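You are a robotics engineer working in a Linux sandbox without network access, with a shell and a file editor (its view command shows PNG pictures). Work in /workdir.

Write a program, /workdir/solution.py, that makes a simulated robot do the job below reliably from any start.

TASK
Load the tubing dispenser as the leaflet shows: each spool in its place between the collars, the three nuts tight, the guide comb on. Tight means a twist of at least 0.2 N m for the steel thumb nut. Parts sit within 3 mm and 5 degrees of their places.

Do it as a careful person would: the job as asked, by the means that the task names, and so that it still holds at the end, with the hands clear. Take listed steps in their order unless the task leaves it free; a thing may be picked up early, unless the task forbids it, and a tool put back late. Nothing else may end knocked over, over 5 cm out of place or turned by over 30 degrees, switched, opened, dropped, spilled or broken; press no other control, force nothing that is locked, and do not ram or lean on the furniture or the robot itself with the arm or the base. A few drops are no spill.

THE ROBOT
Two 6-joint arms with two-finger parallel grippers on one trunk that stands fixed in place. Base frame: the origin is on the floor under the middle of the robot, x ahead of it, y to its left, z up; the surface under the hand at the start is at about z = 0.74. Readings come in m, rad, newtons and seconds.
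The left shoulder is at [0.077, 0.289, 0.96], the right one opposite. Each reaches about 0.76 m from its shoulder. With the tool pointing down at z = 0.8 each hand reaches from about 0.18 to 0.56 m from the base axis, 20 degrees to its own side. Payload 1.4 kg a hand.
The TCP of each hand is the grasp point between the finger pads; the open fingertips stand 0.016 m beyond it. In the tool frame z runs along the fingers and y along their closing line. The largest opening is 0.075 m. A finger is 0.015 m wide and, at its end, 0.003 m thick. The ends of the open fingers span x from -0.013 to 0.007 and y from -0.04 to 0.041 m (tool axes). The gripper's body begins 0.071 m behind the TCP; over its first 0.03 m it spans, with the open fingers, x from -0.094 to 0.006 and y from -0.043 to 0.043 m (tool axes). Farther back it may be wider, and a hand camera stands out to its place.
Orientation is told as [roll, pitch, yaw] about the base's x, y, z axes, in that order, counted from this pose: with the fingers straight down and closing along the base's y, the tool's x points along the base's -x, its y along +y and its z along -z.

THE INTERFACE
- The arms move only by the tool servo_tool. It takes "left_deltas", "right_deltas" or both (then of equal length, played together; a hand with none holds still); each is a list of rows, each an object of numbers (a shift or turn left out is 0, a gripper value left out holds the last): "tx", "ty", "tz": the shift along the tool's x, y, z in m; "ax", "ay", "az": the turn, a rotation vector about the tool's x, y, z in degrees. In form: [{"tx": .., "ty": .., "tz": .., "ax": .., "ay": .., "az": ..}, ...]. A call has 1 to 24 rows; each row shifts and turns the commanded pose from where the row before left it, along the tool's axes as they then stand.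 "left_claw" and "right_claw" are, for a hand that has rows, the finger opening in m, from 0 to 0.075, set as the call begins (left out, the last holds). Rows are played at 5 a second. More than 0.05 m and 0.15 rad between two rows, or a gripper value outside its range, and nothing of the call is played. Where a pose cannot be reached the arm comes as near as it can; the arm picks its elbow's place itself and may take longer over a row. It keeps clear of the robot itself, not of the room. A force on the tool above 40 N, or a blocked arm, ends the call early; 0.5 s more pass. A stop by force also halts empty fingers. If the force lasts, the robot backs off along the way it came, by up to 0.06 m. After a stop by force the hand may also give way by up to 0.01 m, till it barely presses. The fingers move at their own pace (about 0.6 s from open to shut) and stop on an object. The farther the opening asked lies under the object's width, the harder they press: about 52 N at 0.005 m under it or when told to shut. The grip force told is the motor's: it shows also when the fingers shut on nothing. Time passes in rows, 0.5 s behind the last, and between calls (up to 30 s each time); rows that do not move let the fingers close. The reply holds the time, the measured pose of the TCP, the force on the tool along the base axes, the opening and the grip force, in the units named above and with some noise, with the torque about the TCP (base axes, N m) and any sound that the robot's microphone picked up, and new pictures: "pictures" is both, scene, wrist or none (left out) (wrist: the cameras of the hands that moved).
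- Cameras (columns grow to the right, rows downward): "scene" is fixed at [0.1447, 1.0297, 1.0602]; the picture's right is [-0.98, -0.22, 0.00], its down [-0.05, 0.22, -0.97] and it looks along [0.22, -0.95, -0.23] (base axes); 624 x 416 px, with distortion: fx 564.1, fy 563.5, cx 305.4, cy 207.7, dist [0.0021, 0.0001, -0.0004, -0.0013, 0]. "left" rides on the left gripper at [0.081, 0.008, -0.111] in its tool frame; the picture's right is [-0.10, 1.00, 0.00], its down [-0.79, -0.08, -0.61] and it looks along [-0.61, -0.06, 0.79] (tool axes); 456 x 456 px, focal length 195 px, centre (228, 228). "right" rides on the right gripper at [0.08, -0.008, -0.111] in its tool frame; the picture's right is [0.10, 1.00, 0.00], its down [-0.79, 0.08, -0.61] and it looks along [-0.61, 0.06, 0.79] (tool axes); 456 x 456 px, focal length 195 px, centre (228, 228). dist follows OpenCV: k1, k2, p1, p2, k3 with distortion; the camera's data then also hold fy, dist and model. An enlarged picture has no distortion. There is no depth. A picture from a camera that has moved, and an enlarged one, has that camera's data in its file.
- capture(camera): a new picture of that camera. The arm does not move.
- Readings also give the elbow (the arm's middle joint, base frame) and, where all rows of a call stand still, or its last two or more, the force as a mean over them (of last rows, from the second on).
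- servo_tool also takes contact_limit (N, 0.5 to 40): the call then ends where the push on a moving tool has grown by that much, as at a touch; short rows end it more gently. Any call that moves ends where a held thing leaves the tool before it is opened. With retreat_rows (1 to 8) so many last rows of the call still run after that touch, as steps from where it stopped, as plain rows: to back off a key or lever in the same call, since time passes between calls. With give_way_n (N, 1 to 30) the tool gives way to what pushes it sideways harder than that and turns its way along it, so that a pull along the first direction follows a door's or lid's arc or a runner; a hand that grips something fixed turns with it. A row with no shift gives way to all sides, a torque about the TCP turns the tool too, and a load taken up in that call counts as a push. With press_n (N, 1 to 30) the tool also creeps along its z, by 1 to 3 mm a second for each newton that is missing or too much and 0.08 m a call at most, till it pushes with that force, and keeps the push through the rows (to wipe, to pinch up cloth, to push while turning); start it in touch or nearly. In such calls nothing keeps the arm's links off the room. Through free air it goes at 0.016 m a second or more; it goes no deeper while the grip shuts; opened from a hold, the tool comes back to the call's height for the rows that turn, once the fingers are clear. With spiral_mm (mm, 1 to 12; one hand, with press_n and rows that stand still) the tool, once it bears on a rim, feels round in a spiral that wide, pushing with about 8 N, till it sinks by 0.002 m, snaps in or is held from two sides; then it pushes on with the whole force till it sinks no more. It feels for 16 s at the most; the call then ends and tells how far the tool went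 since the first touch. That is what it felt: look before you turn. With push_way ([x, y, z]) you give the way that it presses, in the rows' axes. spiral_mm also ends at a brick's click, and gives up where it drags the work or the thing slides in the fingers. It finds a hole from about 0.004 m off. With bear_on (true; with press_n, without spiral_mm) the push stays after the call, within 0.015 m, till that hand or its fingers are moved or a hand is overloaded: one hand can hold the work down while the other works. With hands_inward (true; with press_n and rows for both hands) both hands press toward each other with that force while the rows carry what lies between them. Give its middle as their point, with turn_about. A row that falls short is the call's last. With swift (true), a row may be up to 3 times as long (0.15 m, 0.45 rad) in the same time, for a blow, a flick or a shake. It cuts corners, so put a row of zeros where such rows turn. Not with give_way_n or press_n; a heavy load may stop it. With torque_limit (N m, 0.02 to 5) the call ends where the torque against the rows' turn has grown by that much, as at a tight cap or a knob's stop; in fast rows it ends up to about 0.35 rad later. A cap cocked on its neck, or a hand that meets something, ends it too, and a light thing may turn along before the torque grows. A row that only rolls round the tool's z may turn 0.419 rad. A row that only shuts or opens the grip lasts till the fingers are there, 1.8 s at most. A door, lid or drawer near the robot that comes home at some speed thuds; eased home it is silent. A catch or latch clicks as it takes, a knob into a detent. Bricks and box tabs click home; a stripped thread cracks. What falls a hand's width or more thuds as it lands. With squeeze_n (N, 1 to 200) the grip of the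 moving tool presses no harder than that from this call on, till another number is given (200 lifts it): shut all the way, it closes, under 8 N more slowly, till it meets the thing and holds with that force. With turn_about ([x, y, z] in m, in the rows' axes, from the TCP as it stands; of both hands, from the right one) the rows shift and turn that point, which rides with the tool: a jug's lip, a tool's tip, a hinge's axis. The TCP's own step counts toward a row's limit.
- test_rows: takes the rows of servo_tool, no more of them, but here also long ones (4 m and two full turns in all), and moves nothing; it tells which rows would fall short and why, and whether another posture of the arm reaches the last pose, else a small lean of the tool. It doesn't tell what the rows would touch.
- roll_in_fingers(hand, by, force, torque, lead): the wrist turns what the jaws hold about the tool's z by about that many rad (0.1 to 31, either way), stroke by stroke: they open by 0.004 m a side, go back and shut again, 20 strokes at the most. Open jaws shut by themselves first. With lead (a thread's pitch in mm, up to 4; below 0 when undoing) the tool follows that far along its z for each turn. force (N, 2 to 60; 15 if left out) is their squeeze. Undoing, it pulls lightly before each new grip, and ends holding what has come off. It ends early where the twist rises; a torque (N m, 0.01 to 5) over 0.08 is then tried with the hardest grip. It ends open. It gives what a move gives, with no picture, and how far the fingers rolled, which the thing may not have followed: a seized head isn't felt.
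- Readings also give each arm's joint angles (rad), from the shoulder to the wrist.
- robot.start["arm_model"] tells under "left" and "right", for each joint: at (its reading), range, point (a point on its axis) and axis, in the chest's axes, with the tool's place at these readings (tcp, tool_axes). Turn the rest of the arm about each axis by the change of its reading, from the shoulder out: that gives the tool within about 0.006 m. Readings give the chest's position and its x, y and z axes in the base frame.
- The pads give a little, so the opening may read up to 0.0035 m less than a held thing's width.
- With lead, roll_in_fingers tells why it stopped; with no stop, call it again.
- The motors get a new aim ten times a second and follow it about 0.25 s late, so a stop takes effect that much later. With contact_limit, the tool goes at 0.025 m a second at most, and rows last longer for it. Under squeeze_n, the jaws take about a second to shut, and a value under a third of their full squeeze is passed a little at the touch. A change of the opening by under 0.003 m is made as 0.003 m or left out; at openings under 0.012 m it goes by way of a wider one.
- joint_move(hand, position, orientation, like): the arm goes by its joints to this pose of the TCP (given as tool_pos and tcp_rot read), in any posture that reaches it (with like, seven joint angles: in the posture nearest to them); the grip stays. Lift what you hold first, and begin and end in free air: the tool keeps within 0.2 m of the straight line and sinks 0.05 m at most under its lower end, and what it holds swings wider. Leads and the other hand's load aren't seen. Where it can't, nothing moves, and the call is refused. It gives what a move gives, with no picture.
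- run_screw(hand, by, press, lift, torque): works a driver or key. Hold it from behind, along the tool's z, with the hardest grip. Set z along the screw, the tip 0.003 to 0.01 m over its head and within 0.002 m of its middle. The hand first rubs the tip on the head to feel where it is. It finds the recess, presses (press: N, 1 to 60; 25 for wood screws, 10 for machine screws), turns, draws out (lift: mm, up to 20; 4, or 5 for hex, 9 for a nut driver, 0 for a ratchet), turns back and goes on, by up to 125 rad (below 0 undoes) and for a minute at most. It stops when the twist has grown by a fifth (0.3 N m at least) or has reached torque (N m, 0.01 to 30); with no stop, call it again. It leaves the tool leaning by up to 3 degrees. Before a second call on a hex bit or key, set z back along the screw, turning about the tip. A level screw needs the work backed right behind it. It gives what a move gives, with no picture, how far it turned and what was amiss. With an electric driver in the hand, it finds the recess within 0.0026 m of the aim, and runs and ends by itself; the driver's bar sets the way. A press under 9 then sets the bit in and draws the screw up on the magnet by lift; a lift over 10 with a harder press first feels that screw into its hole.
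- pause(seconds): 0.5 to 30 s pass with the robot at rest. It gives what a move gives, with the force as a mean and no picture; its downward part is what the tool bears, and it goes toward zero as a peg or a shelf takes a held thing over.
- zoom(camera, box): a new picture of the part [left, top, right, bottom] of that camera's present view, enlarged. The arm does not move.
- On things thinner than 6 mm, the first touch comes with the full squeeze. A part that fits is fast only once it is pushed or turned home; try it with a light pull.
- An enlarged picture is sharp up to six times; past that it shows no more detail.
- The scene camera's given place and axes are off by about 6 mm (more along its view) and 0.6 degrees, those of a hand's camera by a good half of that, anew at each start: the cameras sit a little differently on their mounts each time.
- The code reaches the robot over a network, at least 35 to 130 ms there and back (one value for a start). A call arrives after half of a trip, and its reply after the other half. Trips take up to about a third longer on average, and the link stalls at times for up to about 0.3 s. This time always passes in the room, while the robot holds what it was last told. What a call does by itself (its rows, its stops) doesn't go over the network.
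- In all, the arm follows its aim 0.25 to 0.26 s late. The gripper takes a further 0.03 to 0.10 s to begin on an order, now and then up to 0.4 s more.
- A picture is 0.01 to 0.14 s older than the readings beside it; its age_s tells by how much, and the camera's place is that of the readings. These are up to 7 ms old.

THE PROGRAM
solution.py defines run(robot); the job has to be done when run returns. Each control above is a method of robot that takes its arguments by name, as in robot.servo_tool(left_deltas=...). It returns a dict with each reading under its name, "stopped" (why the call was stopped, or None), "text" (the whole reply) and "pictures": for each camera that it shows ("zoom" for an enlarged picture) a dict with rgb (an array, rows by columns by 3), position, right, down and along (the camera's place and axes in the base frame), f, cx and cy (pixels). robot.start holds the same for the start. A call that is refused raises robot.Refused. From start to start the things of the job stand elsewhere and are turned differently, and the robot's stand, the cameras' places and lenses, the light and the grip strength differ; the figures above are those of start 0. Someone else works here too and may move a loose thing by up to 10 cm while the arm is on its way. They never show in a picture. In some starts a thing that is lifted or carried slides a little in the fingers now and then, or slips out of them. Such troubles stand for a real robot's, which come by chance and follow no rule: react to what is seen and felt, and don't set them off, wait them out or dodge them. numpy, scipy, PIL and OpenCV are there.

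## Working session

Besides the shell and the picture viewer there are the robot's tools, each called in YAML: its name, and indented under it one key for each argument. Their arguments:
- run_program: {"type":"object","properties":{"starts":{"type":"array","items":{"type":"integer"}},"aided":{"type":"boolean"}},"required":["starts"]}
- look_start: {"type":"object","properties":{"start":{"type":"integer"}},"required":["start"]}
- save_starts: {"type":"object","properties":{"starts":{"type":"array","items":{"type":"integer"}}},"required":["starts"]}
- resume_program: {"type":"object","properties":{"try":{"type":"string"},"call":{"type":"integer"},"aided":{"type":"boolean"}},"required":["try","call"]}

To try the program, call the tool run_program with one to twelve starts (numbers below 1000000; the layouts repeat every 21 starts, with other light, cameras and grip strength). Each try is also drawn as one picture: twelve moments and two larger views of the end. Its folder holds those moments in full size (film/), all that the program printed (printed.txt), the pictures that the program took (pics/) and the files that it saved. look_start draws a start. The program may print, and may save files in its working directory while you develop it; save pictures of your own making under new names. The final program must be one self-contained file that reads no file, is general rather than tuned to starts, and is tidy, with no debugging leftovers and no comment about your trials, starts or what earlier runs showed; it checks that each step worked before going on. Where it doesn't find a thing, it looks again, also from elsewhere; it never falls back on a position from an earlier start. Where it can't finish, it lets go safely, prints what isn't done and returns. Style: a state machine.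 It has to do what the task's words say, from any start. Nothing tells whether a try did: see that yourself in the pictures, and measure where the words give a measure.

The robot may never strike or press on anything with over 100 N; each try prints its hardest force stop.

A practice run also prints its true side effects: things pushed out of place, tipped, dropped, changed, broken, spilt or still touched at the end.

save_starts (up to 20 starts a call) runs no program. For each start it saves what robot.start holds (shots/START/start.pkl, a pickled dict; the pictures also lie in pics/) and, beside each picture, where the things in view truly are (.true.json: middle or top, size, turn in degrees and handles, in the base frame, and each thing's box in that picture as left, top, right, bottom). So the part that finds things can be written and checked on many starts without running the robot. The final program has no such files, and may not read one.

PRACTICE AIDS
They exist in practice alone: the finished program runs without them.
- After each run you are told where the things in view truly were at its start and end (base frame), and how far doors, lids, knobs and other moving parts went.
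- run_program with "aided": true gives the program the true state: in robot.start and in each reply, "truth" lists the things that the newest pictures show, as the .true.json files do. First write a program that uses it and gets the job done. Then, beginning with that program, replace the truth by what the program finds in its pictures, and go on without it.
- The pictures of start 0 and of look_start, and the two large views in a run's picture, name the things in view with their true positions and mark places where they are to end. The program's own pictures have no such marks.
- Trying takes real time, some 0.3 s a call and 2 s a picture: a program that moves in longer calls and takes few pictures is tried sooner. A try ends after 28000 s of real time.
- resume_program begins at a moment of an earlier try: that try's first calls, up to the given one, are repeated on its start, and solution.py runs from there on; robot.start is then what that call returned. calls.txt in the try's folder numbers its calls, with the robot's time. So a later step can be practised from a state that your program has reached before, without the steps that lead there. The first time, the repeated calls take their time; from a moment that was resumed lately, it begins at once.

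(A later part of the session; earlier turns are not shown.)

```bash
cd /workdir; cat src/d_vision2.py src/e_motion.py
```

```text
# ---------------------------------------------------------------- finding things anywhere on the table

AREA = np.array([(0.1, -0.62), (0.86, 0.72)])
TRAY_FLOOR, TRAY_RIM, TABLE_CELL = TABLE + 4 * MM, TABLE + 10 * MM, 5 * MM
SPOOL_HUES = {"red": (351, 20), "orange": (23, 12), "yellow": (52, 17), "green": (130, 40), "blue": (222, 35)}


def ramp(value, zero, one):
    return np.clip((value - zero) / (one - zero), 0, 1)


def hue_saturation_value(rgb):
    return np.moveaxis(cv2.cvtColor(np.atleast_3d(rgb).astype(np.float32), cv2.COLOR_RGB2HSV), 2, 0)


def likeness(rgb, kind):
    """How well each pixel has the colour of the upper face of this kind of thing, from 0 to 1."""
    hue, saturation, value = hue_saturation_value(rgb)

    def near(wanted, within):
        return ramp(np.abs(wrap(hue - wanted, 360)), within + 8, within)

    if kind == "base":
        return near(218, 25) * ramp(saturation, 0.15, 0.28)
    if kind == "comb":
        return near(0, 10) * ramp(saturation, 0.4, 0.55)
    if kind == "brass collar":
        return near(52, 14) * ramp(saturation, 0.25, 0.45)
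    if kind == "table":
        return near(30, 12) * ramp(saturation, 0.08, 0.14) * ramp(saturation, 0.55, 0.48) * ramp(value, 50, 70)
    if kind == "spacer":
        return ramp(value, 115, 85) * ramp(saturation, 0.55, 0.35)
    return ramp(saturation, 0.22, 0.12) * (ramp(value, 60, 100) if kind in ("nut", "bar") else ramp(value, 150, 190))


def cells(size):
    xs, ys = (np.arange(low, high, size) for low, high in AREA.T)
    return np.stack(np.meshgrid(xs, ys, indexing="ij"), -1)


def from_above(view, z, size):
    """The picture as seen from above on the level z: colours, which cells it shows, and their places."""
    places = cells(size)
    camera = view.arm.camera()
    local = (np.dstack([places, np.full(places.shape[:2], z)]) - camera[:3, 3]) @ camera[:3, :3]
    pixels = view.centre + view.f * local[..., :2] / local[..., 2:].clip(0.01)
    coarse = np.dstack(np.meshgrid(*(np.arange(2, side, 4.0) for side in view.rgb.shape[1::-1])))
    rays = np.dstack([(coarse - view.centre) / view.f, np.ones(coarse.shape[:2])]).reshape(-1, 3)
    clear = view.shows(transform(camera, 0.2 * rays), coarse.reshape(-1, 2), []).reshape(coarse.shape[:2])
    clear = cv2.erode(clear.astype(np.float32), np.ones((3, 3)), borderType=cv2.BORDER_CONSTANT, borderValue=0)
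    shown = (sample(clear, pixels / 4 - 0.5) > 0.5) & (local[..., 2] > 0.03) & (local[..., 2] < view.f * 3.2 * MM)
    return sample(view.rgb, pixels), shown, places


def peaks(merit, least, apart):
    tops = np.argwhere((merit > least) & (merit >= cv2.dilate(merit, np.ones((apart, apart)))))
    return sorted(map(tuple, tops), key=lambda cell: -merit[cell])[:10]


def round_candidates(view, kind):
    """Merits and poses of places that show the upper face of a round thing of this kind."""
    shape, size = SHAPES[kind], 1.25 * MM
    rgb, shown, places = from_above(view, TRAY_FLOOR + shape.height, size)
    half = int(shape.reach / size) + 6
    across, down = np.meshgrid(*[np.arange(-half, half + 1.0) * size] * 2)
    radii, twice = np.hypot(across, down), 2 * np.arctan2(down, across)
    bore = 4.2 * MM if kind == "nut" else 7.6 * MM

    def mean_over(image, weights):
        return cv2.filter2D(image.astype(np.float32), -1, weights.astype(np.float32)) / np.abs(weights).sum()

    field = edge_field(*gradients(rgb)) * shown[..., None]
    rim = np.exp(-0.5 * ((radii - shape.reach) / size) ** 2)
    roundness = (mean_over(field[..., 0], rim * np.cos(twice)) + mean_over(field[..., 1], rim * np.sin(twice)))
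    colour = likeness(rgb, kind) * shown
    face = mean_over(colour, (radii > bore + 1.5 * MM) & (radii < min(shape.reach - 1.5 * MM, 21 * MM)))
    around = mean_over(colour, (radii > shape.reach + 2 * MM) & (radii < shape.reach + 5 * MM))
    merit = roundness * np.clip(face - 0.5 * around, 0, 1)
    return [(merit[cell], standing(*places[cell], TRAY_FLOOR)) for cell in peaks(merit, 0.12, half)]


def long_candidates(view, kind):
    """Merits and poses of places that show a long thing of this kind."""
    box, size = SHAPES[kind].solids[0].limits, 2.5 * MM
    rgb, shown, _ = from_above(view, TABLE + box[2, 1], size)
    votes = ((2 * likeness(rgb, kind) - 1) * shown).astype(np.float32)
    inner = tuple(int(span / size) | 1 for span in np.ptp(box[1::-1], axis=1))
    outer = tuple(span + 8 for span in inner)
    side, found, distinct = int(np.hypot(*votes.shape)), [], []
    for yaw in np.arange(-90, 90, 2.0):
        warp = cv2.getRotationMatrix2D((votes.shape[1] / 2, votes.shape[0] / 2), -yaw, 1)
        warp[:, 2] += (side - np.array(votes.shape[::-1])) / 2
        upright = cv2.warpAffine(votes, warp, (side, side))
        inside, whole = (cv2.boxFilter(upright, -1, extent, normalize=False) for extent in (inner, outer))
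        merit = 0.65 * inside / np.prod(inner) - 0.35 * (whole - inside) / (np.prod(outer) - np.prod(inner))
        for cell in peaks(merit, 0.4, 15):
            column, row = cv2.invertAffineTransform(warp) @ (*cell[::-1], 1)
            middle = standing(*(AREA[0] + size * np.array([row, column])), TABLE, yaw * DEG)
            found.append((merit[cell], middle @ frame((-box[0].mean(), 0, 0))))
    for merit, pose in sorted(found, key=lambda each: -each[0]):
        if all(gap(pose, other)[0] > 0.05 for _, other in distinct):
            distinct.append((merit, pose))
    return distinct[:3]


def bare_table(view):
    """For each cell of the table, whether the view shows it empty."""
    rgb, shown, _ = from_above(view, TABLE, TABLE_CELL)
    return (likeness(rgb, "table") > 0.5) & shown


def floor_under(view, pose, shape):
    """The level of what a round thing stands on: the table or a tray."""
    around = transform(pose, circle(shape.reach + 5 * MM, 0)[:, :3])
    bare = likeness(sample(view.rgb, view.project(around)[0]), "table")
    return TABLE if bare.mean() > 0.35 else TRAY_FLOOR


def along_sight(view, pose, level):
    """The pose on this level that looks the same in the view."""
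    sight = pose[:3, 3] - view.arm.camera()[:3, 3]
    return shifted(pose, sight * (level - pose[2, 3]) / sight[2])


def spool_colour(view, pose, others):
    """The colour of the tubing on a spool that stands at this pose, or None if too little of it shows."""
    toward = transform(inverse(pose), view.arm.camera()[:3, 3])
    angles, heights = np.meshgrid(np.arctan2(toward[1], toward[0]) + np.linspace(-0.9, 0.9, 9), np.linspace(12, 28, 5))
    points = transform(pose, np.dstack([26.5 * np.cos(angles), 26.5 * np.sin(angles), heights]).reshape(-1, 3) * MM)
    pixels = view.project(points)[0]
    pixels = pixels[view.shows(points, pixels, others)]
    if len(pixels) < 12:
        return None
    hue, saturation, value = hue_saturation_value(sample(view.rgb, pixels))
    shares = {name: np.mean((np.abs(wrap(hue - wanted, 360)) < within) & (saturation > 0.25))
              for name, (wanted, within) in SPOOL_HUES.items()}
    shares["black"] = np.mean((saturation < 0.25) & (value < 110))
    return next((name for name, share in shares.items() if share > 0.6), None)


def bar_holes_show(view, pose):
    """Whether two of the three holes of a bar at this pose stand out from its face."""
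    holes_and_face = [sample(view.rgb, view.project(transform(pose, [(0, (y + beside) * MM, BAR.height) for y in RODS]))[0])
                      for beside in (0, 11, -11)]
    hole, *face = np.array(holes_and_face, float).mean(axis=(2, 3))
    return np.count_nonzero(hole < 0.85 * np.min(face, axis=0)) >= 2


# ---------------------------------------------------------------- moving an arm

ROW_SHIFT, ROW_TURN, CALL_ROWS = 0.048, 0.145, 24
SAFE_HEIGHT = TABLE + (ROD_TOP + 50) * MM
USUAL_LAGS = np.array([[-5, -18, -9, -14, -8, -8], [5, 14, 17, 7, 8, 8]]) * 0.001


def paces(first, last, shift, turn=0.1):
    """For each row, the part of the way from first to last that is done; it begins and ends slowly."""
    distance, angle = gap(first, last)
    count = int(np.ceil(max(distance / shift, angle / turn))) + 2
    pace = np.minimum(np.minimum(np.arange(count) + 1.0, np.arange(count, 0, -1) - 0.5) / 2.5, 1) ** 1.5
    return np.cumsum(pace) / pace.sum()


class Arm(ArmModel):
    """Moves a hand to true poses. Each joint is commanded ahead of its goal by the lag of its friction."""

    def __init__(self, robot, belief, name):
        super().__init__(belief, name)
        self.robot, self.lags, self.load = robot, USUAL_LAGS.copy(), None
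        self.read(robot.start)
        self.aim, self.reply = self.q.copy(), robot.start
        self.fingers.settle(self.world(), [0.5 * MM] * 3 + [0.2 * DEG] * 3, self)

    def rows_along(self, poses):
        """Servo rows for these poses, and after each the aim, the joints' last ways and travels."""
        q, aim, way, travel = self.q.copy(), self.aim, self.way.copy(), np.zeros(6)
        rows, states = [], []
        for pose in poses:
            step = self.solve(pose, way)[0] - q
            moving = np.abs(step) > 0.0005
            travel = np.where(moving & (step * travel < 0), 0, travel) + moving * step
            way = np.clip(way + moving * step / 0.003, -1, 1)
            q = q + moving * step
            goal = np.where(moving, q + np.where(step > 0, self.lags[1], self.lags[0]), aim)
            goal = np.clip(goal, LOWEST + (0, 0, 0.3, 0, 0, 0), HIGHEST)
            distance, angle = gap(forward(aim, self.side)[0], forward(goal, self.side)[0])
            for parts in range(int(1.05 * max(distance / ROW_SHIFT, angle / ROW_TURN)) + 1, 0, -1):
                after = aim + (goal - aim) / parts
                move = inverse(forward(aim, self.side)[0]) @ forward(after, self.side)[0]
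                values = [*move[:3, 3], *rotvec(move) / DEG]
                rows.append({key: float(value) for key, value in zip(("tx", "ty", "tz", "ax", "ay", "az"), values)})
                aim = after
                states.append((aim, way, travel))
        return rows, states

    def servo(self, rows, opening=None, **options):
        if opening is not None:
            options[self.name + "_claw"] = float(np.clip(opening, 0, 0.075))
        self.reply = self.robot.servo_tool(**{self.name + "_deltas": rows}, **options)
        self.read(self.reply)
        return not self.reply["stopped"]

    def follow(self, poses, free=True, **options):
        """Plays the poses; free says that nothing is touched, so that the lags can be learnt."""
        rows, states = self.rows_along(poses)
        for first in range(0, len(rows), CALL_ROWS):
            batch = rows[first:first + CALL_ROWS]
            self.aim, self.way, travel = states[first + len(batch) - 1]
            if not self.servo(batch, **options):
                self.aim = self.q.copy()
                return False
        if free:
            for joint in np.flatnonzero(np.abs(travel) > 0.002):
                lags = self.lags[int(travel[joint] > 0)]
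                lags[joint] += 0.6 * (self.aim[joint] - self.q[joint] - lags[joint])
        return True

    def move(self, *goals, shift=0.03, **options):
        poses = [self.hand()]
        for goal in goals:
            poses += [between(poses[-1], goal, part) for part in paces(poses[-1], goal, shift)]
        return self.follow(poses[1:], **options)

    def reach(self, goal, within=0.6 * MM, **options):
        """Corrects the hand's pose till it is this near the goal; gives the miss that is left."""
        for _ in range(5):
            if self.miss(goal) < within or not self.follow([goal], **options):
                break
        return self.miss(goal)

    def miss(self, goal):
        distance, angle = gap(self.hand(), goal)
        return np.hypot(distance, 0.05 * angle)

    def route(self, *stops):
        """Poses on a way through these stops on which the joints turn evenly."""
        poses = []
        for first, last in zip(stops, stops[1:]):
            start, end = (backward(pose, self.side)[0] for pose in (first, last))
            poses += [forward(start + part * (end - start), self.side)[0] for part in paces(first, last, 0.036)]
        return poses

    def raised(self, hand):
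        """A pose over this one at a height that clears the rods, drawn in as far as the reach asks."""
        hand = lifted(hand, max(SAFE_HEIGHT - hand[2, 3], 0.02))
        inward = -arm_plane(self.bearing(hand[:3, 3]))[0]
        return next((pose for back in np.arange(0, 0.2, 0.01) for pose in [shifted(hand, back * inward)]
                     if self.solve(pose)[1] > 8 * MM), hand)

    def grip(self, opening, **options):
        self.servo([{}], opening, **options)

    def look(self, points=None, margin=10):
        """A picture; given points, it is enlarged to a square round them."""
        if points is None:
            return View(self, self.robot.capture(camera=self.name)["pictures"][self.name])
        whole = self.robot.start["pictures"][self.name]
        local = transform(inverse(self.camera()), points)
        size = len(whole["rgb"])
        pixels = ((whole["cx"], whole["cy"]) + whole["f"] * local[:, :2] / local[:, 2:].clip(0.02)).clip(0, size)
        side = int(np.clip(np.ptp(pixels, axis=0).max() + 2 * margin, size / 6, size))
        left, top = (int(value) for value in np.clip((pixels.min(0) + pixels.max(0) - side) / 2, 0, size - side))
        return View(self, self.robot.zoom(camera=self.name, box=[left, top, left + side, top + side])["pictures"]["zoom"])

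    def gaze(self, target, distance, yaw, tilt):
        """The hand's pose that puts the target this far off in the part of the picture clear of the fingers."""
        axes = hand_axes(yaw, tilt)
        sight = np.array([-0.13, 0, 0.99])
        return frame(target - axes @ (distance * sight + CAMERA_MOUNTS[self.name][:3, 3]), axes)

    def bearing(self, place):
        return np.arctan2(place[1] - self.side * SHOULDER[1], place[0] - SHOULDER[0])
```

```bash
cd /workdir; cat src/f_bench.py src/g_plan.py
```

```text
# ---------------------------------------------------------------- the bench: seeing things and keeping clear of them

class Trouble(Exception):
    """A step went wrong; the state machine decides how to go on."""


ROD_SPOOLS = ("black", "red", "blue"), ("yellow", "green", "orange")
LAYERS = [("brass collar", 10, [None] * 3), ("spool", 22, ROD_SPOOLS[0]), ("spacer", 58, [None] * 3),
          ("spool", 76, ROD_SPOOLS[1]), ("white collar", 112, [None] * 3)]
STEPS = ([(kind, colour, np.array([0, y, z]) * MM) for kind, z, colours in LAYERS for colour, y in zip(colours, RODS)]
         + [("bar", None, np.array([0, 0, ROD_SHOULDER]) * MM)]
         + [("nut", None, np.array([0, y, ROD_SHOULDER + 12]) * MM) for y in RODS]
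         + [("comb", None, np.array([PIN_X, 0, PLATE_TOP]) * MM)])
LOOKOUTS = [(0.36, 0.12, -20, 10), (0.47, 0.06, -30, 22), (0.56, 0.33, 0, 24), (0.36, 0.33, 0, 10),
            (0.26, 0.08, -40, 0), (0.6, 0.12, -20, 32), (0.64, 0.33, 0, 34), (0.45, 0.5, 25, 20)]
GOOD_SCORE = 0.42


class Bench:
    """Both arms and all things."""

    def __init__(self, robot):
        self.belief = Belief()
        self.arms = [Arm(robot, self.belief, name) for name in ("right", "left")]
        self.base = Thing(self.belief, "base", BASE)
        self.parts = [Thing(self.belief, kind, SHAPES[kind], colour) for kind, colour, _ in STEPS]
        self.bare = np.zeros(cells(TABLE_CELL).shape[:2], bool)
        for arm in self.arms:
            View(arm, robot.start["pictures"][arm.name]).fit([arm.fingers], [], [arm.fingers])

    def known(self):
        return [thing for thing in (self.base, *self.parts) if thing.known]

    def missing(self):
        return [thing for thing in (self.base, *self.parts) if not thing.known]

    def observe(self, view, *sought):
        """Corrects the belief by a view; loose things that it doesn't bear out count as missing."""
        things = [thing for thing in self.known() if view.frames(thing.skin())]
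        scores = dict.fromkeys(sought, (0.0, 0)) | view.fit(things, self.known(), sought)
        for thing, (score, count) in scores.items():
            if thing.holder is None and count > 40 and score < 0.2:
                thing.known = False
        return scores

    def confirm(self, arm, *things, around=0.0):
        """Whether an enlarged picture shows the first of these things about where it should be."""
        points = np.vstack([thing.skin() for thing in things])
        view = arm.look(np.vstack([points + around * offset for offset in (*np.eye(3)[:2], *-np.eye(3)[:2])]))
        score, count = self.observe(view, *things)[things[0]]
        if things[0].colour and spool_colour(view, things[0].world(), self.known()) not in (None, things[0].colour):
            return False
        return score > GOOD_SCORE and count > 15

    def discover(self, view):
        """Takes up the missing things that a view shows."""
        self.observe(view, *self.known()[:1])
        self.bare |= bare_table(view)
        found = [(merit + (kind == "base"), kind, pose) for kind in {thing.kind for thing in self.missing()}
                 for merit, pose in (round_candidates if SHAPES[kind].round else long_candidates)(view, kind)]
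        for merit, kind, pose in sorted(found, key=lambda each: -each[0]):
            shape = SHAPES[kind]
            core = transform(pose, 0.6 * shape.skin)
            if merit < 0.45 or any(thing.distance(core) < 0 for thing in self.known()):
                continue
            colour = spool_colour(view, pose, self.known()) if kind == "spool" else None
            thing = next((thing for thing in self.missing() if (thing.kind, thing.colour) == (kind, colour)), None)
            if thing is not None:
                if shape.round:
                    pose = along_sight(view, pose, floor_under(view, pose, shape))
                thing.settle(pose, RESTING * (3, 3, 1, 1, 1, 1))
                score, count = view.fit([thing], self.known(), [thing])[thing]
                thing.known = (score > GOOD_SCORE and count > (25 if shape.round else 100)
                               and (kind != "bar" or bar_holes_show(view, thing.world())))

    def lookout(self, arm, number):
        x, y, yaw, tilt = LOOKOUTS[number]
        return arm.gaze(np.array([x, arm.side * y, TABLE]), 0.35, arm.side * yaw * DEG, tilt * DEG)

    def park(self, arm):
        if gap(arm.hand(), self.lookout(arm, 3))[0] > 0.05:
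            self.travel(arm, self.lookout(arm, 3))

    def turn_to(self, arm):
        """Gets the other arm out of this one's way."""
        self.park(self.arms[arm is self.arms[0]])

    def clearance(self, arm, hand, opening, load=None, ignored=()):
        """How far the hand, with what it carries at the pose load, stays from everything."""
        body = transform(hand, BODY_SKIN)
        points = np.vstack([body, transform(hand, finger_skin(opening))] + ([] if load is None else [load]))
        least = min(body[:, 2].min() - TABLE, 0.03)
        for thing in self.known():
            if thing not in ignored and thing.holder not in self.arms:
                near = points[np.linalg.norm(points[:, :2] - thing.place()[:2], axis=1) < thing.shape.reach + least]
                least = min(least, thing.distance(near)) if len(near) else least
        return least

    def travel(self, arm, goal):
        """Takes the hand and its load to goal by the shortest of a few ways that is clear."""
        start = arm.hand()
        load = next((transform(inverse(start), part.skin()) for part in self.parts if part.holder is arm), None)
        held = [part for part in self.parts if part.holder is arm]

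        def room(hand):
            return self.clearance(arm, hand, arm.opening, None if load is None else transform(hand, load), held)

        def slack(poses):
            stops = [start, *poses]
            fine = poses + [between(first, last, 0.5) for first, last in zip(stops, poses)]
            return min(min(room(hand) - min(0.018, *(free - 2 * MM + 0.25 * gap(hand, end)[0] for end, free in ends)),
                           hand[2, 3] - min(start[2, 3], goal[2, 3]) + 0.015) for hand in fine)

        ends = [(start, room(start)), (goal, room(goal))]
        up, down = arm.raised(start), arm.raised(goal)
        ways = [[], [arm.raised(between(start, goal, 0.5))], [up], [down], [up, down], [up, self.lookout(arm, 0), down]]
        for way in ways:
            poses = arm.route(start, *way, goal)
            if slack(poses) > 0:
                if not arm.follow(poses):
                    raise Trouble("the arm was stopped on its way")
                return
        raise Trouble("no clear way for the arm")


# ---------------------------------------------------------------- choosing arm and grasp

GRIP_POINT = np.array([1, 0, 12]) * MM
HOVER, LEAST_SPARE, LEAST_ROOM = 0.03, 4 * MM, 1.8 * MM


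class Grasp:
    """A hand's pose in the frame of a part, the part's width between the pads, and a rating."""

    def __init__(self, width, floor, tilt, yaw=0.0, along=0.0, merit=0.0):
        axes = hand_axes(yaw * DEG, tilt * DEG)
        height = floor + 4 * np.cos(tilt * DEG) + 5 * np.sin(tilt * DEG)
        self.hand = frame(np.array([0, along, height]) * MM - axes @ GRIP_POINT, axes)
        self.width, self.merit = width * MM, merit - 0.006 * abs(tilt - 25)
        self.opening = min(self.width + 0.02, 0.075)


def grasps_of(part):
    if part.kind == "bar":
        return [Grasp(26, 2.5, tilt, 90, along, -0.004 * abs(along)) for tilt in range(0, 50, 8) for along in (0, -30, 30)]
    if part.kind == "comb":
        return [Grasp(32, 14.5, tilt) for tilt in range(10, 60, 5)]
    floor = {"spool": 7, "nut": 4}.get(part.kind, 2.7)
    return [Grasp(part.shape.width / MM, floor, tilt) for tilt in range(10, 62, 4)]


def alike(part, pose, arm):
    """The poses in which a part stands the same way as at this one."""
    turns = (arm.bearing(pose[:3, 3]) - yaw_of(pose) + np.arange(-50, 51, 10) * DEG) if part.shape.round else (0, np.pi)
    return [pose @ standing(0, 0, 0, turn) for turn in turns]


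class Plan:
    """An arm takes a part that is thought of as standing at source with a grasp, and sets it at goal."""

    def __init__(self, merit, arm, part, grasp, source, goal):
        self.merit, self.arm, self.part, self.grasp, self.source, self.goal = merit, arm, part, grasp, source, goal


class Planner:
    def __init__(self, bench):
        self.bench = bench

    def rise(self, part, pose):
        """How far a part must be lifted from this pose to be free."""
        x, y, z = transform(inverse(self.bench.base.world()), pose[:3, 3])
        on_rod = abs(x) < 0.01 and min(abs(y - rod * MM) for rod in RODS) < 0.01
        return max(ROD_TOP * MM + 0.014 - z, 0.02) if on_rod else HOVER

    def shortfall(self, arm, part, pose, grasp):
        """How far above this pose the hand must stop to stay clear; only what is on a rod can be let go there."""
        hand, rise = pose @ grasp.hand, self.rise(part, pose)
        for height in np.arange(0, max(rise - 0.06, 1e-6), 4 * MM):
            if self.bench.clearance(arm, lifted(hand, height), grasp.opening, ignored=[part]) > LEAST_ROOM:
                return height
        return None

    def station(self, arm, part, pose, grasp):
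        """The rating and the pose of the part with which the hand best works at this place."""
        rated = []
        for each in alike(part, pose, arm):
            hand = each @ grasp.hand
            (q, low), (_, high) = arm.solve(hand), arm.solve(lifted(hand, self.rise(part, pose)))
            if min(low, high) > LEAST_SPARE:
                rated.append((min(low, high, 0.03) / 0.03 - 0.2 * abs(q[5]) - 0.2 * abs(q[4] - np.pi / 2), each))
        for merit, each in sorted(rated, key=lambda pair: -pair[0]):
            if self.shortfall(arm, part, each, grasp) is not None:
                return merit, each
        return None

    def direct(self, part, source, goal):
        """The best plan that takes a part from source to goal in one grasp, or None."""
        plans = []
        for arm in self.bench.arms:
            for grasp in grasps_of(part):
                start = self.station(arm, part, source, grasp)
                end = start and self.station(arm, part, goal, grasp)
                if end:
                    plans.append(Plan(min(start[0], end[0]) + grasp.merit, arm, part, grasp, start[1], end[1]))
        return max(plans, key=lambda plan: plan.merit, default=None)
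```

```bash
cd /workdir; cat src/h_job.py dev/rec.py dev/x.py dev/lib.py dev/ov.py dev/build.sh dev/lay.py
```

```text
# ---------------------------------------------------------------- the state machine

IN_HAND = np.array([0.7 * MM, 0.3 * MM, 0.7 * MM, 0.5 * DEG, 1.5 * DEG, 0.7 * DEG])
SLID = np.array([1 * MM, 0.1 * MM, 1 * MM, 0.2 * DEG, 2 * DEG, 0.2 * DEG])
SEATED = np.array([0.4 * MM, 0.4 * MM, 0.7 * MM, 0.3 * DEG, 0.3 * DEG, 0.3 * DEG])


class Job:
    """Each state is a method that gives the next state."""

    def __init__(self, robot):
        self.bench = Bench(robot)
        self.planner = Planner(self.bench)
        self.placed, self.plan = [], None
        self.state = self.search

    def run(self):
        while self.state is not None:
            self.state = self.state()

    def seat(self):
        return self.bench.base.world() @ frame(STEPS[len(self.placed)][2])

    def search(self):
        bench = self.bench
        for numbers in (range(4), range(4, len(LOOKOUTS))):
            for arm in bench.arms:
                if numbers[0] and not bench.missing():
                    break
                bench.turn_to(arm)
                for number in numbers:
                    bench.travel(arm, bench.lookout(arm, number))
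                    bench.discover(arm.look())
        return self.choose

    def choose(self):
        if len(self.placed) == len(STEPS):
            return None
        kind, colour, _ = STEPS[len(self.placed)]
        parts = [part for part in self.bench.known() if (part.kind, part.colour) == (kind, colour) and part not in self.placed]
        plans = [self.planner.direct(part, part.world(), self.seat()) for part in parts]
        self.plan = max(filter(None, plans), key=lambda plan: plan.merit)
        return self.pick

    def pick(self):
        bench, arm, part, grasp = self.bench, self.plan.arm, self.plan.part, self.plan.grasp
        part.pose = part.pose @ standing(0, 0, 0, yaw_of(self.plan.source) - yaw_of(part.world()))
        bench.turn_to(arm)
        bench.travel(arm, lifted(part.world() @ grasp.hand, part.shape.height + 0.012))
        arm.grip(grasp.opening)
        part.doubt(RESTING * (1, 1, 0, 0, 0, 0))
        if not bench.confirm(arm, part, around=0.06):
            raise Trouble(f"the {part.kind} is not where it was")
        arm.move(part.world() @ grasp.hand, shift=0.012)
        bench.confirm(arm, part, around=0.015)
        arm.reach(part.world() @ grasp.hand, 0.9 * MM)
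        arm.grip(grasp.width - 0.008)
        if not -4.5 * MM < arm.opening - grasp.width < 2 * MM:
            raise Trouble(f"the fingers did not get the {part.kind}")
        hand = arm.hand()
        aside = (hand[:3, 3] - transform(part.world(), grasp.hand[:3, 3])) @ hand[:3, 1]
        part.settle(shifted(part.world(), aside * hand[:3, 1]), IN_HAND, arm)
        arm.move(lifted(hand, HOVER), shift=0.012)
        if not bench.confirm(arm, part):
            raise Trouble(f"the {part.kind} is not in the hand")
        return self.place

    def hand_for(self, pose):
        """The hand's pose that gives the part in it this pose."""
        return pose @ inverse(self.plan.part.world()) @ self.plan.arm.hand()

    def place(self):
        bench, arm, part, grasp = self.bench, self.plan.arm, self.plan.part, self.plan.grasp
        turn = standing(0, 0, 0, yaw_of(self.plan.goal) - yaw_of(self.seat()))

        def over(height):
            return self.hand_for(lifted(self.seat() @ turn, height))

        rise = self.planner.rise(part, self.seat())
        bench.travel(arm, over(rise))
        part.doubt(SLID)
        bench.confirm(arm, bench.base)
        tip = self.seat()[:3, 3] + UP * (rise - 0.04)
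        bench.observe(arm.look(np.vstack([part.skin(), tip])), part)
        arm.reach(over(rise - 0.008))
        bench.observe(arm.look(np.vstack([part.skin(), tip])), part)
        arm.reach(over(rise - 0.008))
        low = self.planner.shortfall(arm, part, self.seat() @ turn, grasp) + 0.5 * MM
        for height in (max(rise - 0.04, low), low):
            arm.move(over(height), shift=0.008, free=False)
            REC.note("down", (arm.hand()[:3, 3] - over(height)[:3, 3]) / MM, arm.reply[arm.name + "_force"])
        arm.grip(grasp.opening)
        part.settle(self.seat(), SEATED, bench.base)
        arm.move(lifted(arm.hand(), rise - low + 0.005), shift=0.02)
        return self.check

    def check(self):
        bench, arm, part = self.bench, self.plan.arm, self.plan.part
        place = part.place()
        bench.travel(arm, arm.raised(arm.gaze(place, 0.24, arm.bearing(place), 15 * DEG)))
        bench.confirm(arm, bench.base)
        if not bench.confirm(arm, part, around=0.02):
            raise Trouble(f"the {part.kind} is not in its place")
        self.placed.append(part)
        return self.choose


def run(robot):
    Job(robot).run()

# ---- dev recorder
import pickle as _pk, traceback as _tb, time as _time, os as _os, sys as _sys, base64 as _b64, zlib as _zl, io as _io
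np.set_printoptions(precision=1,suppress=True,linewidth=220)
class Rec:
    def __init__(s,robot):
        s._r=robot; s.start=robot.start; s.Refused=robot.Refused; s.log=[('start',{},s._strip(robot.start))]; s.notes=[]; s.truth=robot.start.get('truth'); s.lines=[]; s.base=0; s.fits=[]; s.chk={}
    def n(s): return s.base+len(s.log)-1
    def note(s,*a):
        s.lines.append('[%d] '%s.n()+' '.join(('%.2f'%x if isinstance(x,float) else str(x)) for x in a))
    def _strip(s,r):
        r=dict(r); r.pop('arm_model',None)
        if 'pictures' in r: r['pictures']={k:{a:b for a,b in p.items() if a!='rgb'} for k,p in r['pictures'].items()}
        return r
    def __getattr__(s,n):
        if n.startswith('__'): raise AttributeError(n)
        f=getattr(s._r,n)
        def g(**kw):
            try: r=f(**kw)
            except s.Refused as e:
                s.log.append((n,kw,str(e))); s.note('REFUSED',str(e)); raise
            s.log.append((n,kw,s._strip(r)))
            if r.get('truth'): s.truth=r['truth']
            if r.get('stopped'): s.note('STOPPED',r['stopped'])
            for l in r.get('text','').split('\n'):
                if 'sound' in l or 'heard' in l: s.note('SOUND',l)
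            return r
        return g
_fit=View.fit
def _fit2(self,things,others,sought=()):
    r=_fit(self,things,others,sought)
    if hasattr(self,'last'):
        e,h=self.last; REC.fits.append((REC.n(),e.pixels.astype(np.float16),(h>0.4)))
    if sought: REC.note('   fit',' '.join('%s %.2f/%d'%(t.kind,*r[t]) for t in r if t in sought),'|',' '.join('%s %.2f/%d'%(t.kind[:5],*r[t]) for t in r if t not in sought and r[t][1] and r[t][0]<0.42))
    return r
View.fit=_fit2
_reach=Arm.reach
def _reach2(self,goal,*a,**k):
    m0=self.miss(goal); n=REC.n(); m=_reach(self,goal,*a,**k); REC.note('   reach %.1f -> %.1f in %d'%(m0*1e3,m*1e3,REC.n()-n)); return m
Arm.reach=_reach2
class _P(_pk.Pickler):
    def persistent_id(s,o):
        if o is REC: return 'robot'
        if isinstance(o,Shape):
            for k,v in SHAPES.items(): 
                if v is o: return 'shape:'+k
        if isinstance(o,type) and globals().get(o.__name__) is o: return 'class:'+o.__name__
class _U(_pk.Unpickler):
    def persistent_load(s,p):
        return REC if p=='robot' else SHAPES[p[6:]] if p.startswith('shape:') else globals()[p[6:]]
def _dump(job):
    st=job.state; job.state=st.__name__; keep=[a.reply for a in job.bench.arms]
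    for a in job.bench.arms: a.reply=REC._strip(a.reply)
    f=_io.BytesIO(); _P(f).dump(job); job.state=st
    for a,k in zip(job.bench.arms,keep): a.reply=k
    return _zl.compress(f.getvalue())
RESUME=None; STOP=lambda job: False; HOOK=None
def run(robot):
    global REC
    REC=Rec(robot); t0=_time.time(); job=None
    try:
        if RESUME:
            REC.base=RESUME[0]; job=_U(_io.BytesIO(_zl.decompress(_b64.b64decode(RESUME[1])))).load(); job.state=getattr(job,job.state)
        else: job=Job(REC)
        if HOOK: HOOK(job)
        while job.state is not None and not STOP(job):
            nm=job.state.__name__; p=job.plan
            REC.note('==',nm,len(job.placed),*((p.part.kind,p.arm.name,'tilt %.0f'%(180-lean_of(p.grasp.hand)/DEG),'merit %.2f'%p.merit) if nm=='pick' else ()))
            if nm in ('choose','tighten','place'): REC.chk[REC.n()]=(nm,len(job.placed),_dump(job))
            job.state=job.step() if hasattr(job,'step') else job.state()
        if job.state is not None: REC.chk[REC.n()]=(job.state.__name__,len(job.placed),_dump(job))
    except Exception: print(_tb.format_exc()[-700:])
    _pk.dump((REC.log,REC.notes),open('log.pkl','wb')); _pk.dump((REC.base,REC.fits),open('fits.pkl','wb')); _pk.dump(REC.chk,open('chk.pkl','wb')); open('notes.txt','w').write('\n'.join(REC.lines)+'\n')
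    print('placed',len(job.placed) if job else 0,'calls',REC.n(),'real %.0f s'%(_time.time()-t0))
def rows_to(a,aims):
    rows=[]
    for after in aims:
        move=inverse(forward(a.aim,a.side)[0])@forward(after,a.side)[0]; v=[*move[:3,3],*rotvec(move)/DEG]
        rows.append({k:float(x) for k,x in zip(("tx","ty","tz","ax","ay","az"),v)}); a.aim=after
    return rows
def HOOK(job):
    b=job.bench; a=b.arms[0]; b.park(b.arms[1]); job.state=None
    for pos,tilt in (((0.5,-0.05,0.93),35),):
        pos=np.array(pos); a.follow(a.route(a.hand(),frame(pos,hand_axes(a.bearing(pos),tilt*DEG))))
        st=np.array([1.2,4,4,3,2.5,1.2])*1e-3*np.array([1,1,-1,1,1,1])
        for sg,n in ((1,10),(-1,20),(1,20)):
            for k in range(n):
                a.servo(rows_to(a,[a.aim+sg*st])); q1=a.q.copy(); 
                if k%4==3: a.servo([{}]*3)
                REC.notes.append(('stair',a.aim.copy(),q1,a.q.copy()))
        amp=np.array([5,28,22,16,12,5])*1e-3; rs=np.random.default_rng(0); c=a.aim.copy()
        for k in range(24):
            c=c+rs.normal(0,1,6)*st*0.7; n=(6,10)[k%2]
            aims=[c+amp*(-1)**(i+k//2)*np.array([1,1,-1,1,1,1])*1.3*(1-i/n) for i in range(n+1)]
            a.servo(rows_to(a,aims)); REC.notes.append(('dither%d'%n,a.aim.copy(),a.q.copy(),a.q.copy()))
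import glob, sys, pickle, time
import numpy as np, cv2
np.set_printoptions(precision=2,suppress=True,linewidth=220)
for _f in sorted(glob.glob('/workdir/src/*.py')): exec(compile(open(_f).read(),_f,'exec'),globals())
def draw(view,k=2):
    im=cv2.resize(view.rgb,None,fx=k,fy=k,interpolation=cv2.INTER_CUBIC)
    if hasattr(view,'last'):
        e,h=view.last
        for (u,v),w in zip(e.pixels,h): cv2.circle(im,(int((u+.5)*k),int((v+.5)*k)),1,(0,255,0) if w>0.4 else (255,0,0),-1)
    return im
def save(name,ims,cols=2):
    ims=list(ims)
    while len(ims)%cols: ims.append(np.zeros_like(ims[0]))
    cv2.imwrite(name,np.vstack([np.hstack(ims[i:i+cols]) for i in range(0,len(ims),cols)])[...,::-1])
def kind_of(name):
    for k,v in (('brass','brass collar'),('spacer','spacer'),('white','white collar'),('spool','spool'),('nut','nut'),('bar','bar'),('comb','comb')):
        if k in name: return v
from PIL import Image
import os
def load_log(d):
    log,notes=pickle.load(open(d+'/log.pkl','rb'))
    fs=sorted(glob.glob(d+'/pics/*.png'),key=lambda f:int(os.path.basename(f).split('_')[0]))
    for i,(n,kw,r) in enumerate(log):
        if isinstance(r,dict):
            for k,p in r.get('pictures',{}).items():
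                f=next((f for f in fs if f.endswith('_'+k+'.png')),None); p['file']=f
                if f: fs.remove(f)
    return log,notes
def with_rgb(p):
    p=dict(p); p['rgb']=np.array(Image.open(p['file']).convert('RGB')); return p
import io, zlib
class _U(pickle.Unpickler):
    def persistent_load(s,p): return None if p=='robot' else SHAPES[p[6:]] if p.startswith('shape:') else globals()[p[6:]]
def load_chk(d,call=None):
    C=pickle.load(open(d+'/chk.pkl','rb')); k=max(C) if call is None else max(c for c in C if c<=call)
    return _U(io.BytesIO(zlib.decompress(C[k][2]))).load()
# ov.py RUN call call ... : overlays of fits -> tmp/a.png
import sys; sys.path.insert(0,'/workdir/dev')
from lib import *
d='/workdir/runs/'+sys.argv[1]; log,_=load_log(d); base,fits=pickle.load(open(d+'/fits.pkl','rb'))
args=sys.argv[2:]; plain='-p' in args; args=[a for a in args if a!='-p']
calls=[c for a in args for c in (range(int(a.split('-')[0]),int(a.split('-')[1])+1) if '-' in a else [int(a)])]
ims=[]
for c in calls:
    r=log[c-base][2]
    if not isinstance(r,dict): continue
    for k,p in r.get('pictures',{}).items():
        im=cv2.resize(with_rgb(p)['rgb'],(456,456)).copy(); F=[f for f in fits if f[0]==c]
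        if F and not plain:
            for (u,v),h in zip(F[-1][1].astype(float),F[-1][2]): cv2.circle(im,(int(u+.5),int(v+.5)),1,(0,255,0) if h else (255,0,255),-1)
        cv2.putText(im,str(c),(4,16),0,0.55,(255,255,0),2); ims.append(im)
save('/workdir/tmp/a.png',ims,min(4,len(ims)))
#!/bin/bash
# build.sh [extra files appended after src]
cd /workdir; cat src/*.py "$@" > solution.py; python3 -m py_compile solution.py && wc -l solution.py
import pickle, numpy as np, cv2, json
def load(s): return pickle.load(open(f'/workdir/shots/{s}/start.pkl','rb'))
def truth(s):
    T={}
    for c in ['scene','left','right']:
        for t in json.load(open(f'/workdir/shots/{s}/pics/000_{c}.true.json'))['things']:
            T[(t['name'],tuple(t['centre']))]=t
    return list(T.values())
def ortho(pic,z,x0=0.1,x1=0.85,y0=-0.55,y1=0.65,res=0.002):
    xs=np.arange(x1,x0,-res); ys=np.arange(y1,y0,-res)
    X,Y=np.meshgrid(xs,ys,indexing='ij')
    P=np.stack([X,Y,np.full_like(X,z)],-1)-pic['position']
    d=P@pic['along']
    u=pic['cx']+pic['f']*(P@pic['right'])/d; v=pic['cy']+pic['f']*(P@pic['down'])/d
    u[d<0.01]=-10
    return cv2.remap(pic['rgb'],u.astype(np.float32),v.astype(np.float32),cv2.INTER_LINEAR),X,Y
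if __name__=='__main__':
    from PIL import Image
    W=Image.new('RGB',(600*3,375*4))
    W2=Image.new('RGB',(600*3,375*4))
    out={}
    for s in range(20):
        d=load(s)
        im,X,Y=ortho(d['pictures']['scene'],0.752)
        hsv=cv2.cvtColor(im,cv2.COLOR_RGB2HSV)
        m=((hsv[...,0]>95)&(hsv[...,0]<120)&(hsv[...,1]>70)&(np.abs(Y-0.05)<0.3)).astype(np.uint8)
        m=cv2.morphologyEx(m,cv2.MORPH_CLOSE,np.ones((11,11),np.uint8))
        n,l,st,c=cv2.connectedComponentsWithStats(m)
        k=1+np.argmax(st[1:,4])
        pts=np.stack([X[l==k],Y[l==k]],1).astype(np.float32)
        (cx,cy),(a,b),ang=cv2.minAreaRect(pts)
        if a>b: ang+=90; a,b=b,a
        ang=(ang+90)%180-90
        m=((im[...,0].astype(int)>2*im[...,1].astype(int))&(im[...,0]>60)&(np.abs(Y-0.0)<0.25)).astype(np.uint8)
        n,l,st,c=cv2.connectedComponentsWithStats(m)
        k=1+np.argmax(st[1:,4])
        print(s,'base %.3f %.3f  %.3f x %.3f  yaw %.1f'%(cx,cy,a,b,ang),' comb %.3f %.3f'%(X[l==k].mean(),Y[l==k].mean()))
        out[s]=(cx,cy,ang,X[l==k].mean(),Y[l==k].mean())
        (W if s<10 else W2).paste(Image.fromarray(im),((s%10%3)*600,(s%10//3)*375))
    W.save('tmp/o1.png'); W2.save('tmp/o2.png')
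    pickle.dump(out,open('tmp/bases.pkl','wb'))
```

View /workdir/start0/pics/000_scene.png

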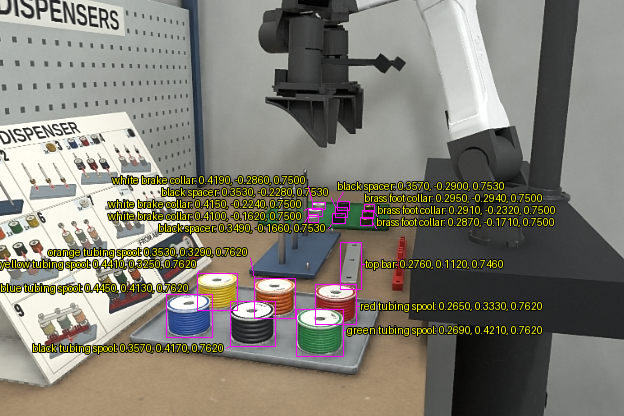

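```bash
cd /workdir; ls runs runs/* | head -120; ls shots; ls tmp; cat runs/012*/notes.txt 2>/dev/null | head -80
```

```text
runs:
002_start0
003_start0
004_start0
005_start0
006_start0
006_start16
007_start16
008_start0
008_start1
008_start10
008_start11
008_start2
008_start3
008_start4
008_start5
008_start6
008_start7
008_start8
008_start9
009_start16
010_start0
010_start19
010_start2
010_start4
010_start7
010_start8
011_start13
012_start13
013_start13

runs/002_start0:
calls.txt
film
film.png
pics
printed.txt
solution.py

runs/003_start0:
calls.txt
film
film.png
pics
printed.txt
solution.py

runs/004_start0:
calls.txt
film
film.png
pics
printed.txt
solution.py

runs/005_start0:
calls.txt
film
film.png
pics
printed.txt
solution.py

runs/006_start0:
calls.txt
data.pkl
film
film.png
pics
printed.txt
solution.py

runs/006_start16:
calls.txt
data.pkl
film
film.png
pics
printed.txt
solution.py

runs/007_start16:
calls.txt
film
film.png
log.pkl
pics
printed.txt
solution.py

runs/008_start0:
calls.txt
film
film.png
pics
printed.txt
solution.py

runs/008_start1:
calls.txt
film
film.png
pics
printed.txt
solution.py

runs/008_start10:
calls.txt
film
film.png
pics
printed.txt
solution.py

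runs/008_start11:
calls.txt
film
film.png
pics
printed.txt
0
1
10
11
12
13
14
15
16
17
18
19
2
3
4
5
6
7
8
9
006_start0_fit.pkl
006_start16_fit.pkl
a.png
bases.pkl
f_006_start0_00.png
f_006_start0_01.png
f_006_start0_02.png
f_006_start0_03.png
f_006_start0_04.png
f_006_start0_05.png
f_006_start0_06.png
f_006_start0_07.png
f_006_start0_08.png
f_006_start0_09.png
f_006_start0_10.png
f_006_start0_11.png
f_006_start0_12.png
f_006_start0_13.png
f_006_start0_14.png
f_006_start0_15.png
f_006_start0_16.png
f_006_start0_17.png
f_006_start0_18.png
f_006_start0_19.png
f_006_start0_20.png
f_006_start0_21.png
f_006_start0_22.png
f_006_start0_23.png
f_006_start0_24.png
f_006_start0_25.png
f_006_start0_26.png
f_006_start0_27.png
f_006_start0_28.png
f_006_start0_29.png
f_006_start0_30.png
f_006_start0_31.png
f_006_start0_32.png
f_006_start0_33.png
f_006_start0_34.png
f_006_start0_35.png
f_006_start0_36.png
f_006_start0_37.png
f_006_start0_38.png
f_006_start0_39.png
f_006_start0_40.png
f_006_start0_41.png
f_006_start0_42.png
f_006_start0_43.png
f_006_start0_44.png
f_006_start0_45.png
f_006_start0_46.png
f_006_start0_47.png
f_006_start0_48.png
f_006_start0_49.png
f_006_start0_50.png
f_006_start0_51.png
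f_006_start0_52.png
f_006_start0_53.png
f_006_start0_54.png
f_006_start0_55.png
f_006_start0_56.png
f_006_start0_57.png
f_006_start0_58.png
f_006_start0_59.png
f_006_start0_60.png
f_006_start0_61.png
f_006_start0_62.png
f_006_start0_63.png
f_006_start0_64.png
f_006_start0_65.png
f_006_start0_66.png
f_006_start0_67.png
f_006_start0_68.png
f_006_start0_69.png
f_006_start0_70.png
f_006_start0_71.png
f_006_start16_00.png
f_006_start16_01.png
f_006_start16_02.png
f_006_start16_03.png
f_006_start16_04.png
f_006_start16_05.png
f_006_start16_06.png
f_006_start16_07.png
f_006_start16_08.png
f_006_start16_09.png
f_006_start16_10.png
f_006_start16_11.png
f_006_start16_12.png
f_006_start16_13.png
f_006_start16_14.png
f_006_start16_15.png
f_006_start16_16.png
f_006_start16_17.png
f_006_start16_18.png
f_006_start16_19.png
f_006_start16_20.png
f_006_start16_21.png
f_006_start16_22.png
f_006_start16_23.png
f_006_start16_24.png
f_006_start16_25.png
f_006_start16_26.png
f_006_start16_27.png
f_006_start16_28.png
f_006_start16_29.png
f_006_start16_30.png
f_006_start16_31.png
f_006_start16_32.png
f_006_start16_33.png
f_006_start16_34.png
f_006_start16_35.png
f_006_start16_36.png
f_006_start16_37.png
f_006_start16_38.png
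f_006_start16_39.png
f_006_start16_40.png
f_006_start16_41.png
f_006_start16_42.png
f_006_start16_43.png
f_006_start16_44.png
f_006_start16_45.png
f_006_start16_46.png
f_006_start16_47.png
f_006_start16_48.png
f_006_start16_49.png
f_006_start16_50.png
f_006_start16_51.png
f_006_start16_52.png
f_006_start16_53.png
f_006_start16_54.png
f_006_start16_55.png
f_006_start16_56.png
f_006_start16_57.png
f_006_start16_58.png
f_006_start16_59.png
f_006_start16_60.png
f_006_start16_61.png
f_006_start16_62.png
f_006_start16_63.png
f_006_start16_64.png
f_006_start16_65.png
f_006_start16_66.png
f_006_start16_67.png
f_006_start16_68.png
f_006_start16_69.png
f_006_start16_70.png
f_006_start16_71.png
m.png
m002.png
m004.png
m005.png
m2.png
m_006_start0.png
m_006_start16.png
mnt.py
mnt2.py
o1.png
o2.png
r1.py
s_0.png
s_16.png
s_19.png
s_2.png
s_4.png
s_7.png
s_8.png
scenes0.png
scenes1.png
[0]    fit fingers 1.00/58 | 
[0]    fit fingers 0.98/58 | 
[0] == search 0
[3]    fit base 0.87/286 | 
[3]    fit white collar 0.71/143 | 
[3]    fit white collar 0.68/143 | 
[3]    fit brass collar 0.85/120 | 
[3]    fit brass collar 0.80/123 | 
[3]    fit brass collar 0.86/120 | 
[3]    fit nut 0.93/61 | 
[3]    fit spacer 0.79/135 | 
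[3]    fit bar 0.65/228 | 
[3]    fit white collar 0.69/141 | 
[3]    fit comb 0.76/432 | 
[3]    fit spacer 0.83/135 | 
[3]    fit nut 0.90/61 | 
[3]    fit spacer 0.78/136 | 
[5]    fit base 0.74/479 | 
[5]    fit nut 0.87/61 | 
[5]    fit spool 0.75/138 | 
[5]    fit spool 0.71/139 | 
[5]    fit spool 0.84/116 | 
[5]    fit spool 0.68/116 | 
[5]    fit spool 0.69/141 | 
[7]    fit base 0.49/40 | 
[9]    fit base 0.73/373 | 
[11]    fit base 0.80/575 | bar 0.20/214 comb 0.24/456
[11]    fit spool 0.78/136 | 
[13]    fit base 0.78/568 | 
[15]    fit base 0.73/229 | 
[17]    fit base 0.78/532 | 
[17] == choose 0
[17] == pick 0 brass collar left tilt 26 merit 0.98
[20]    fit brass collar 0.91/132 | 
[22]    fit brass collar 0.83/133 | 
[23]    reach 2.9 -> 0.4 in 1
[26]    fit brass collar 0.96/105 | 
[26] == place 0
[28]    fit base 0.81/552 | 
[29]    fit brass collar 0.97/105 | 
[34]    reach 5.0 -> 1.7 in 5
[35]    fit brass collar 0.94/105 | 
[40]    reach 1.7 -> 1.0 in 5
[41] down [-0.8 -0.1 -0.1] [0.8, 0.0, 1.9]
[42] down [-0.8  0.6  0.1] [-0.3, 0.5, 0.8]
[44] == check 0
[46]    fit base 0.76/548 | 
[47]    fit brass collar 0.97/79 | 
[47] == choose 1
[47] == pick 1 brass collar right tilt 34 merit 0.93
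[51]    fit brass collar 0.90/135 | 
[53]    fit brass collar 0.84/134 | 
[55]    reach 1.3 -> 0.6 in 2
[58]    fit brass collar 0.85/103 | nut 0.00/1
[58] == place 1
[60]    fit base 0.75/461 | 
[61]    fit brass collar 0.89/103 | 
[66]    reach 7.7 -> 2.1 in 5
[67]    fit brass collar 0.88/103 | 
[72]    reach 2.4 -> 1.7 in 5
[73] down [-0.2  0.1  2.1] [-0.6, 0.8, 0.8]
[74] down [ 0.6 -0.9 -0. ] [0.5, 1.6, -0.8]
[76] == check 1
[78]    fit base 0.83/460 | 
[79]    fit brass collar 0.96/100 | 
[79] == choose 2
[79] == pick 2 brass collar right tilt 26 merit 0.98
[82]    fit brass collar 0.90/132 | 
[84]    fit brass collar 0.87/133 | 
[88]    reach 1.4 -> 0.3 in 4
[91]    fit brass collar 0.95/103 | 
[91] == place 2
[93]    fit base 0.73/541 | 
[94]    fit brass collar 0.91/103 | 
[99]    reach 8.1 -> 0.7 in 5
[100]    fit brass collar 0.93/103 | 
[105]    reach 0.7 -> 1.4 in 5
[106] down [-0.9  0.7  0.5] [1.5, 0.2, 0.6]
[107] down [-0.1 -0.5  0.2] [-0.5, 0.2, 0.4]
[109] == check 2
```

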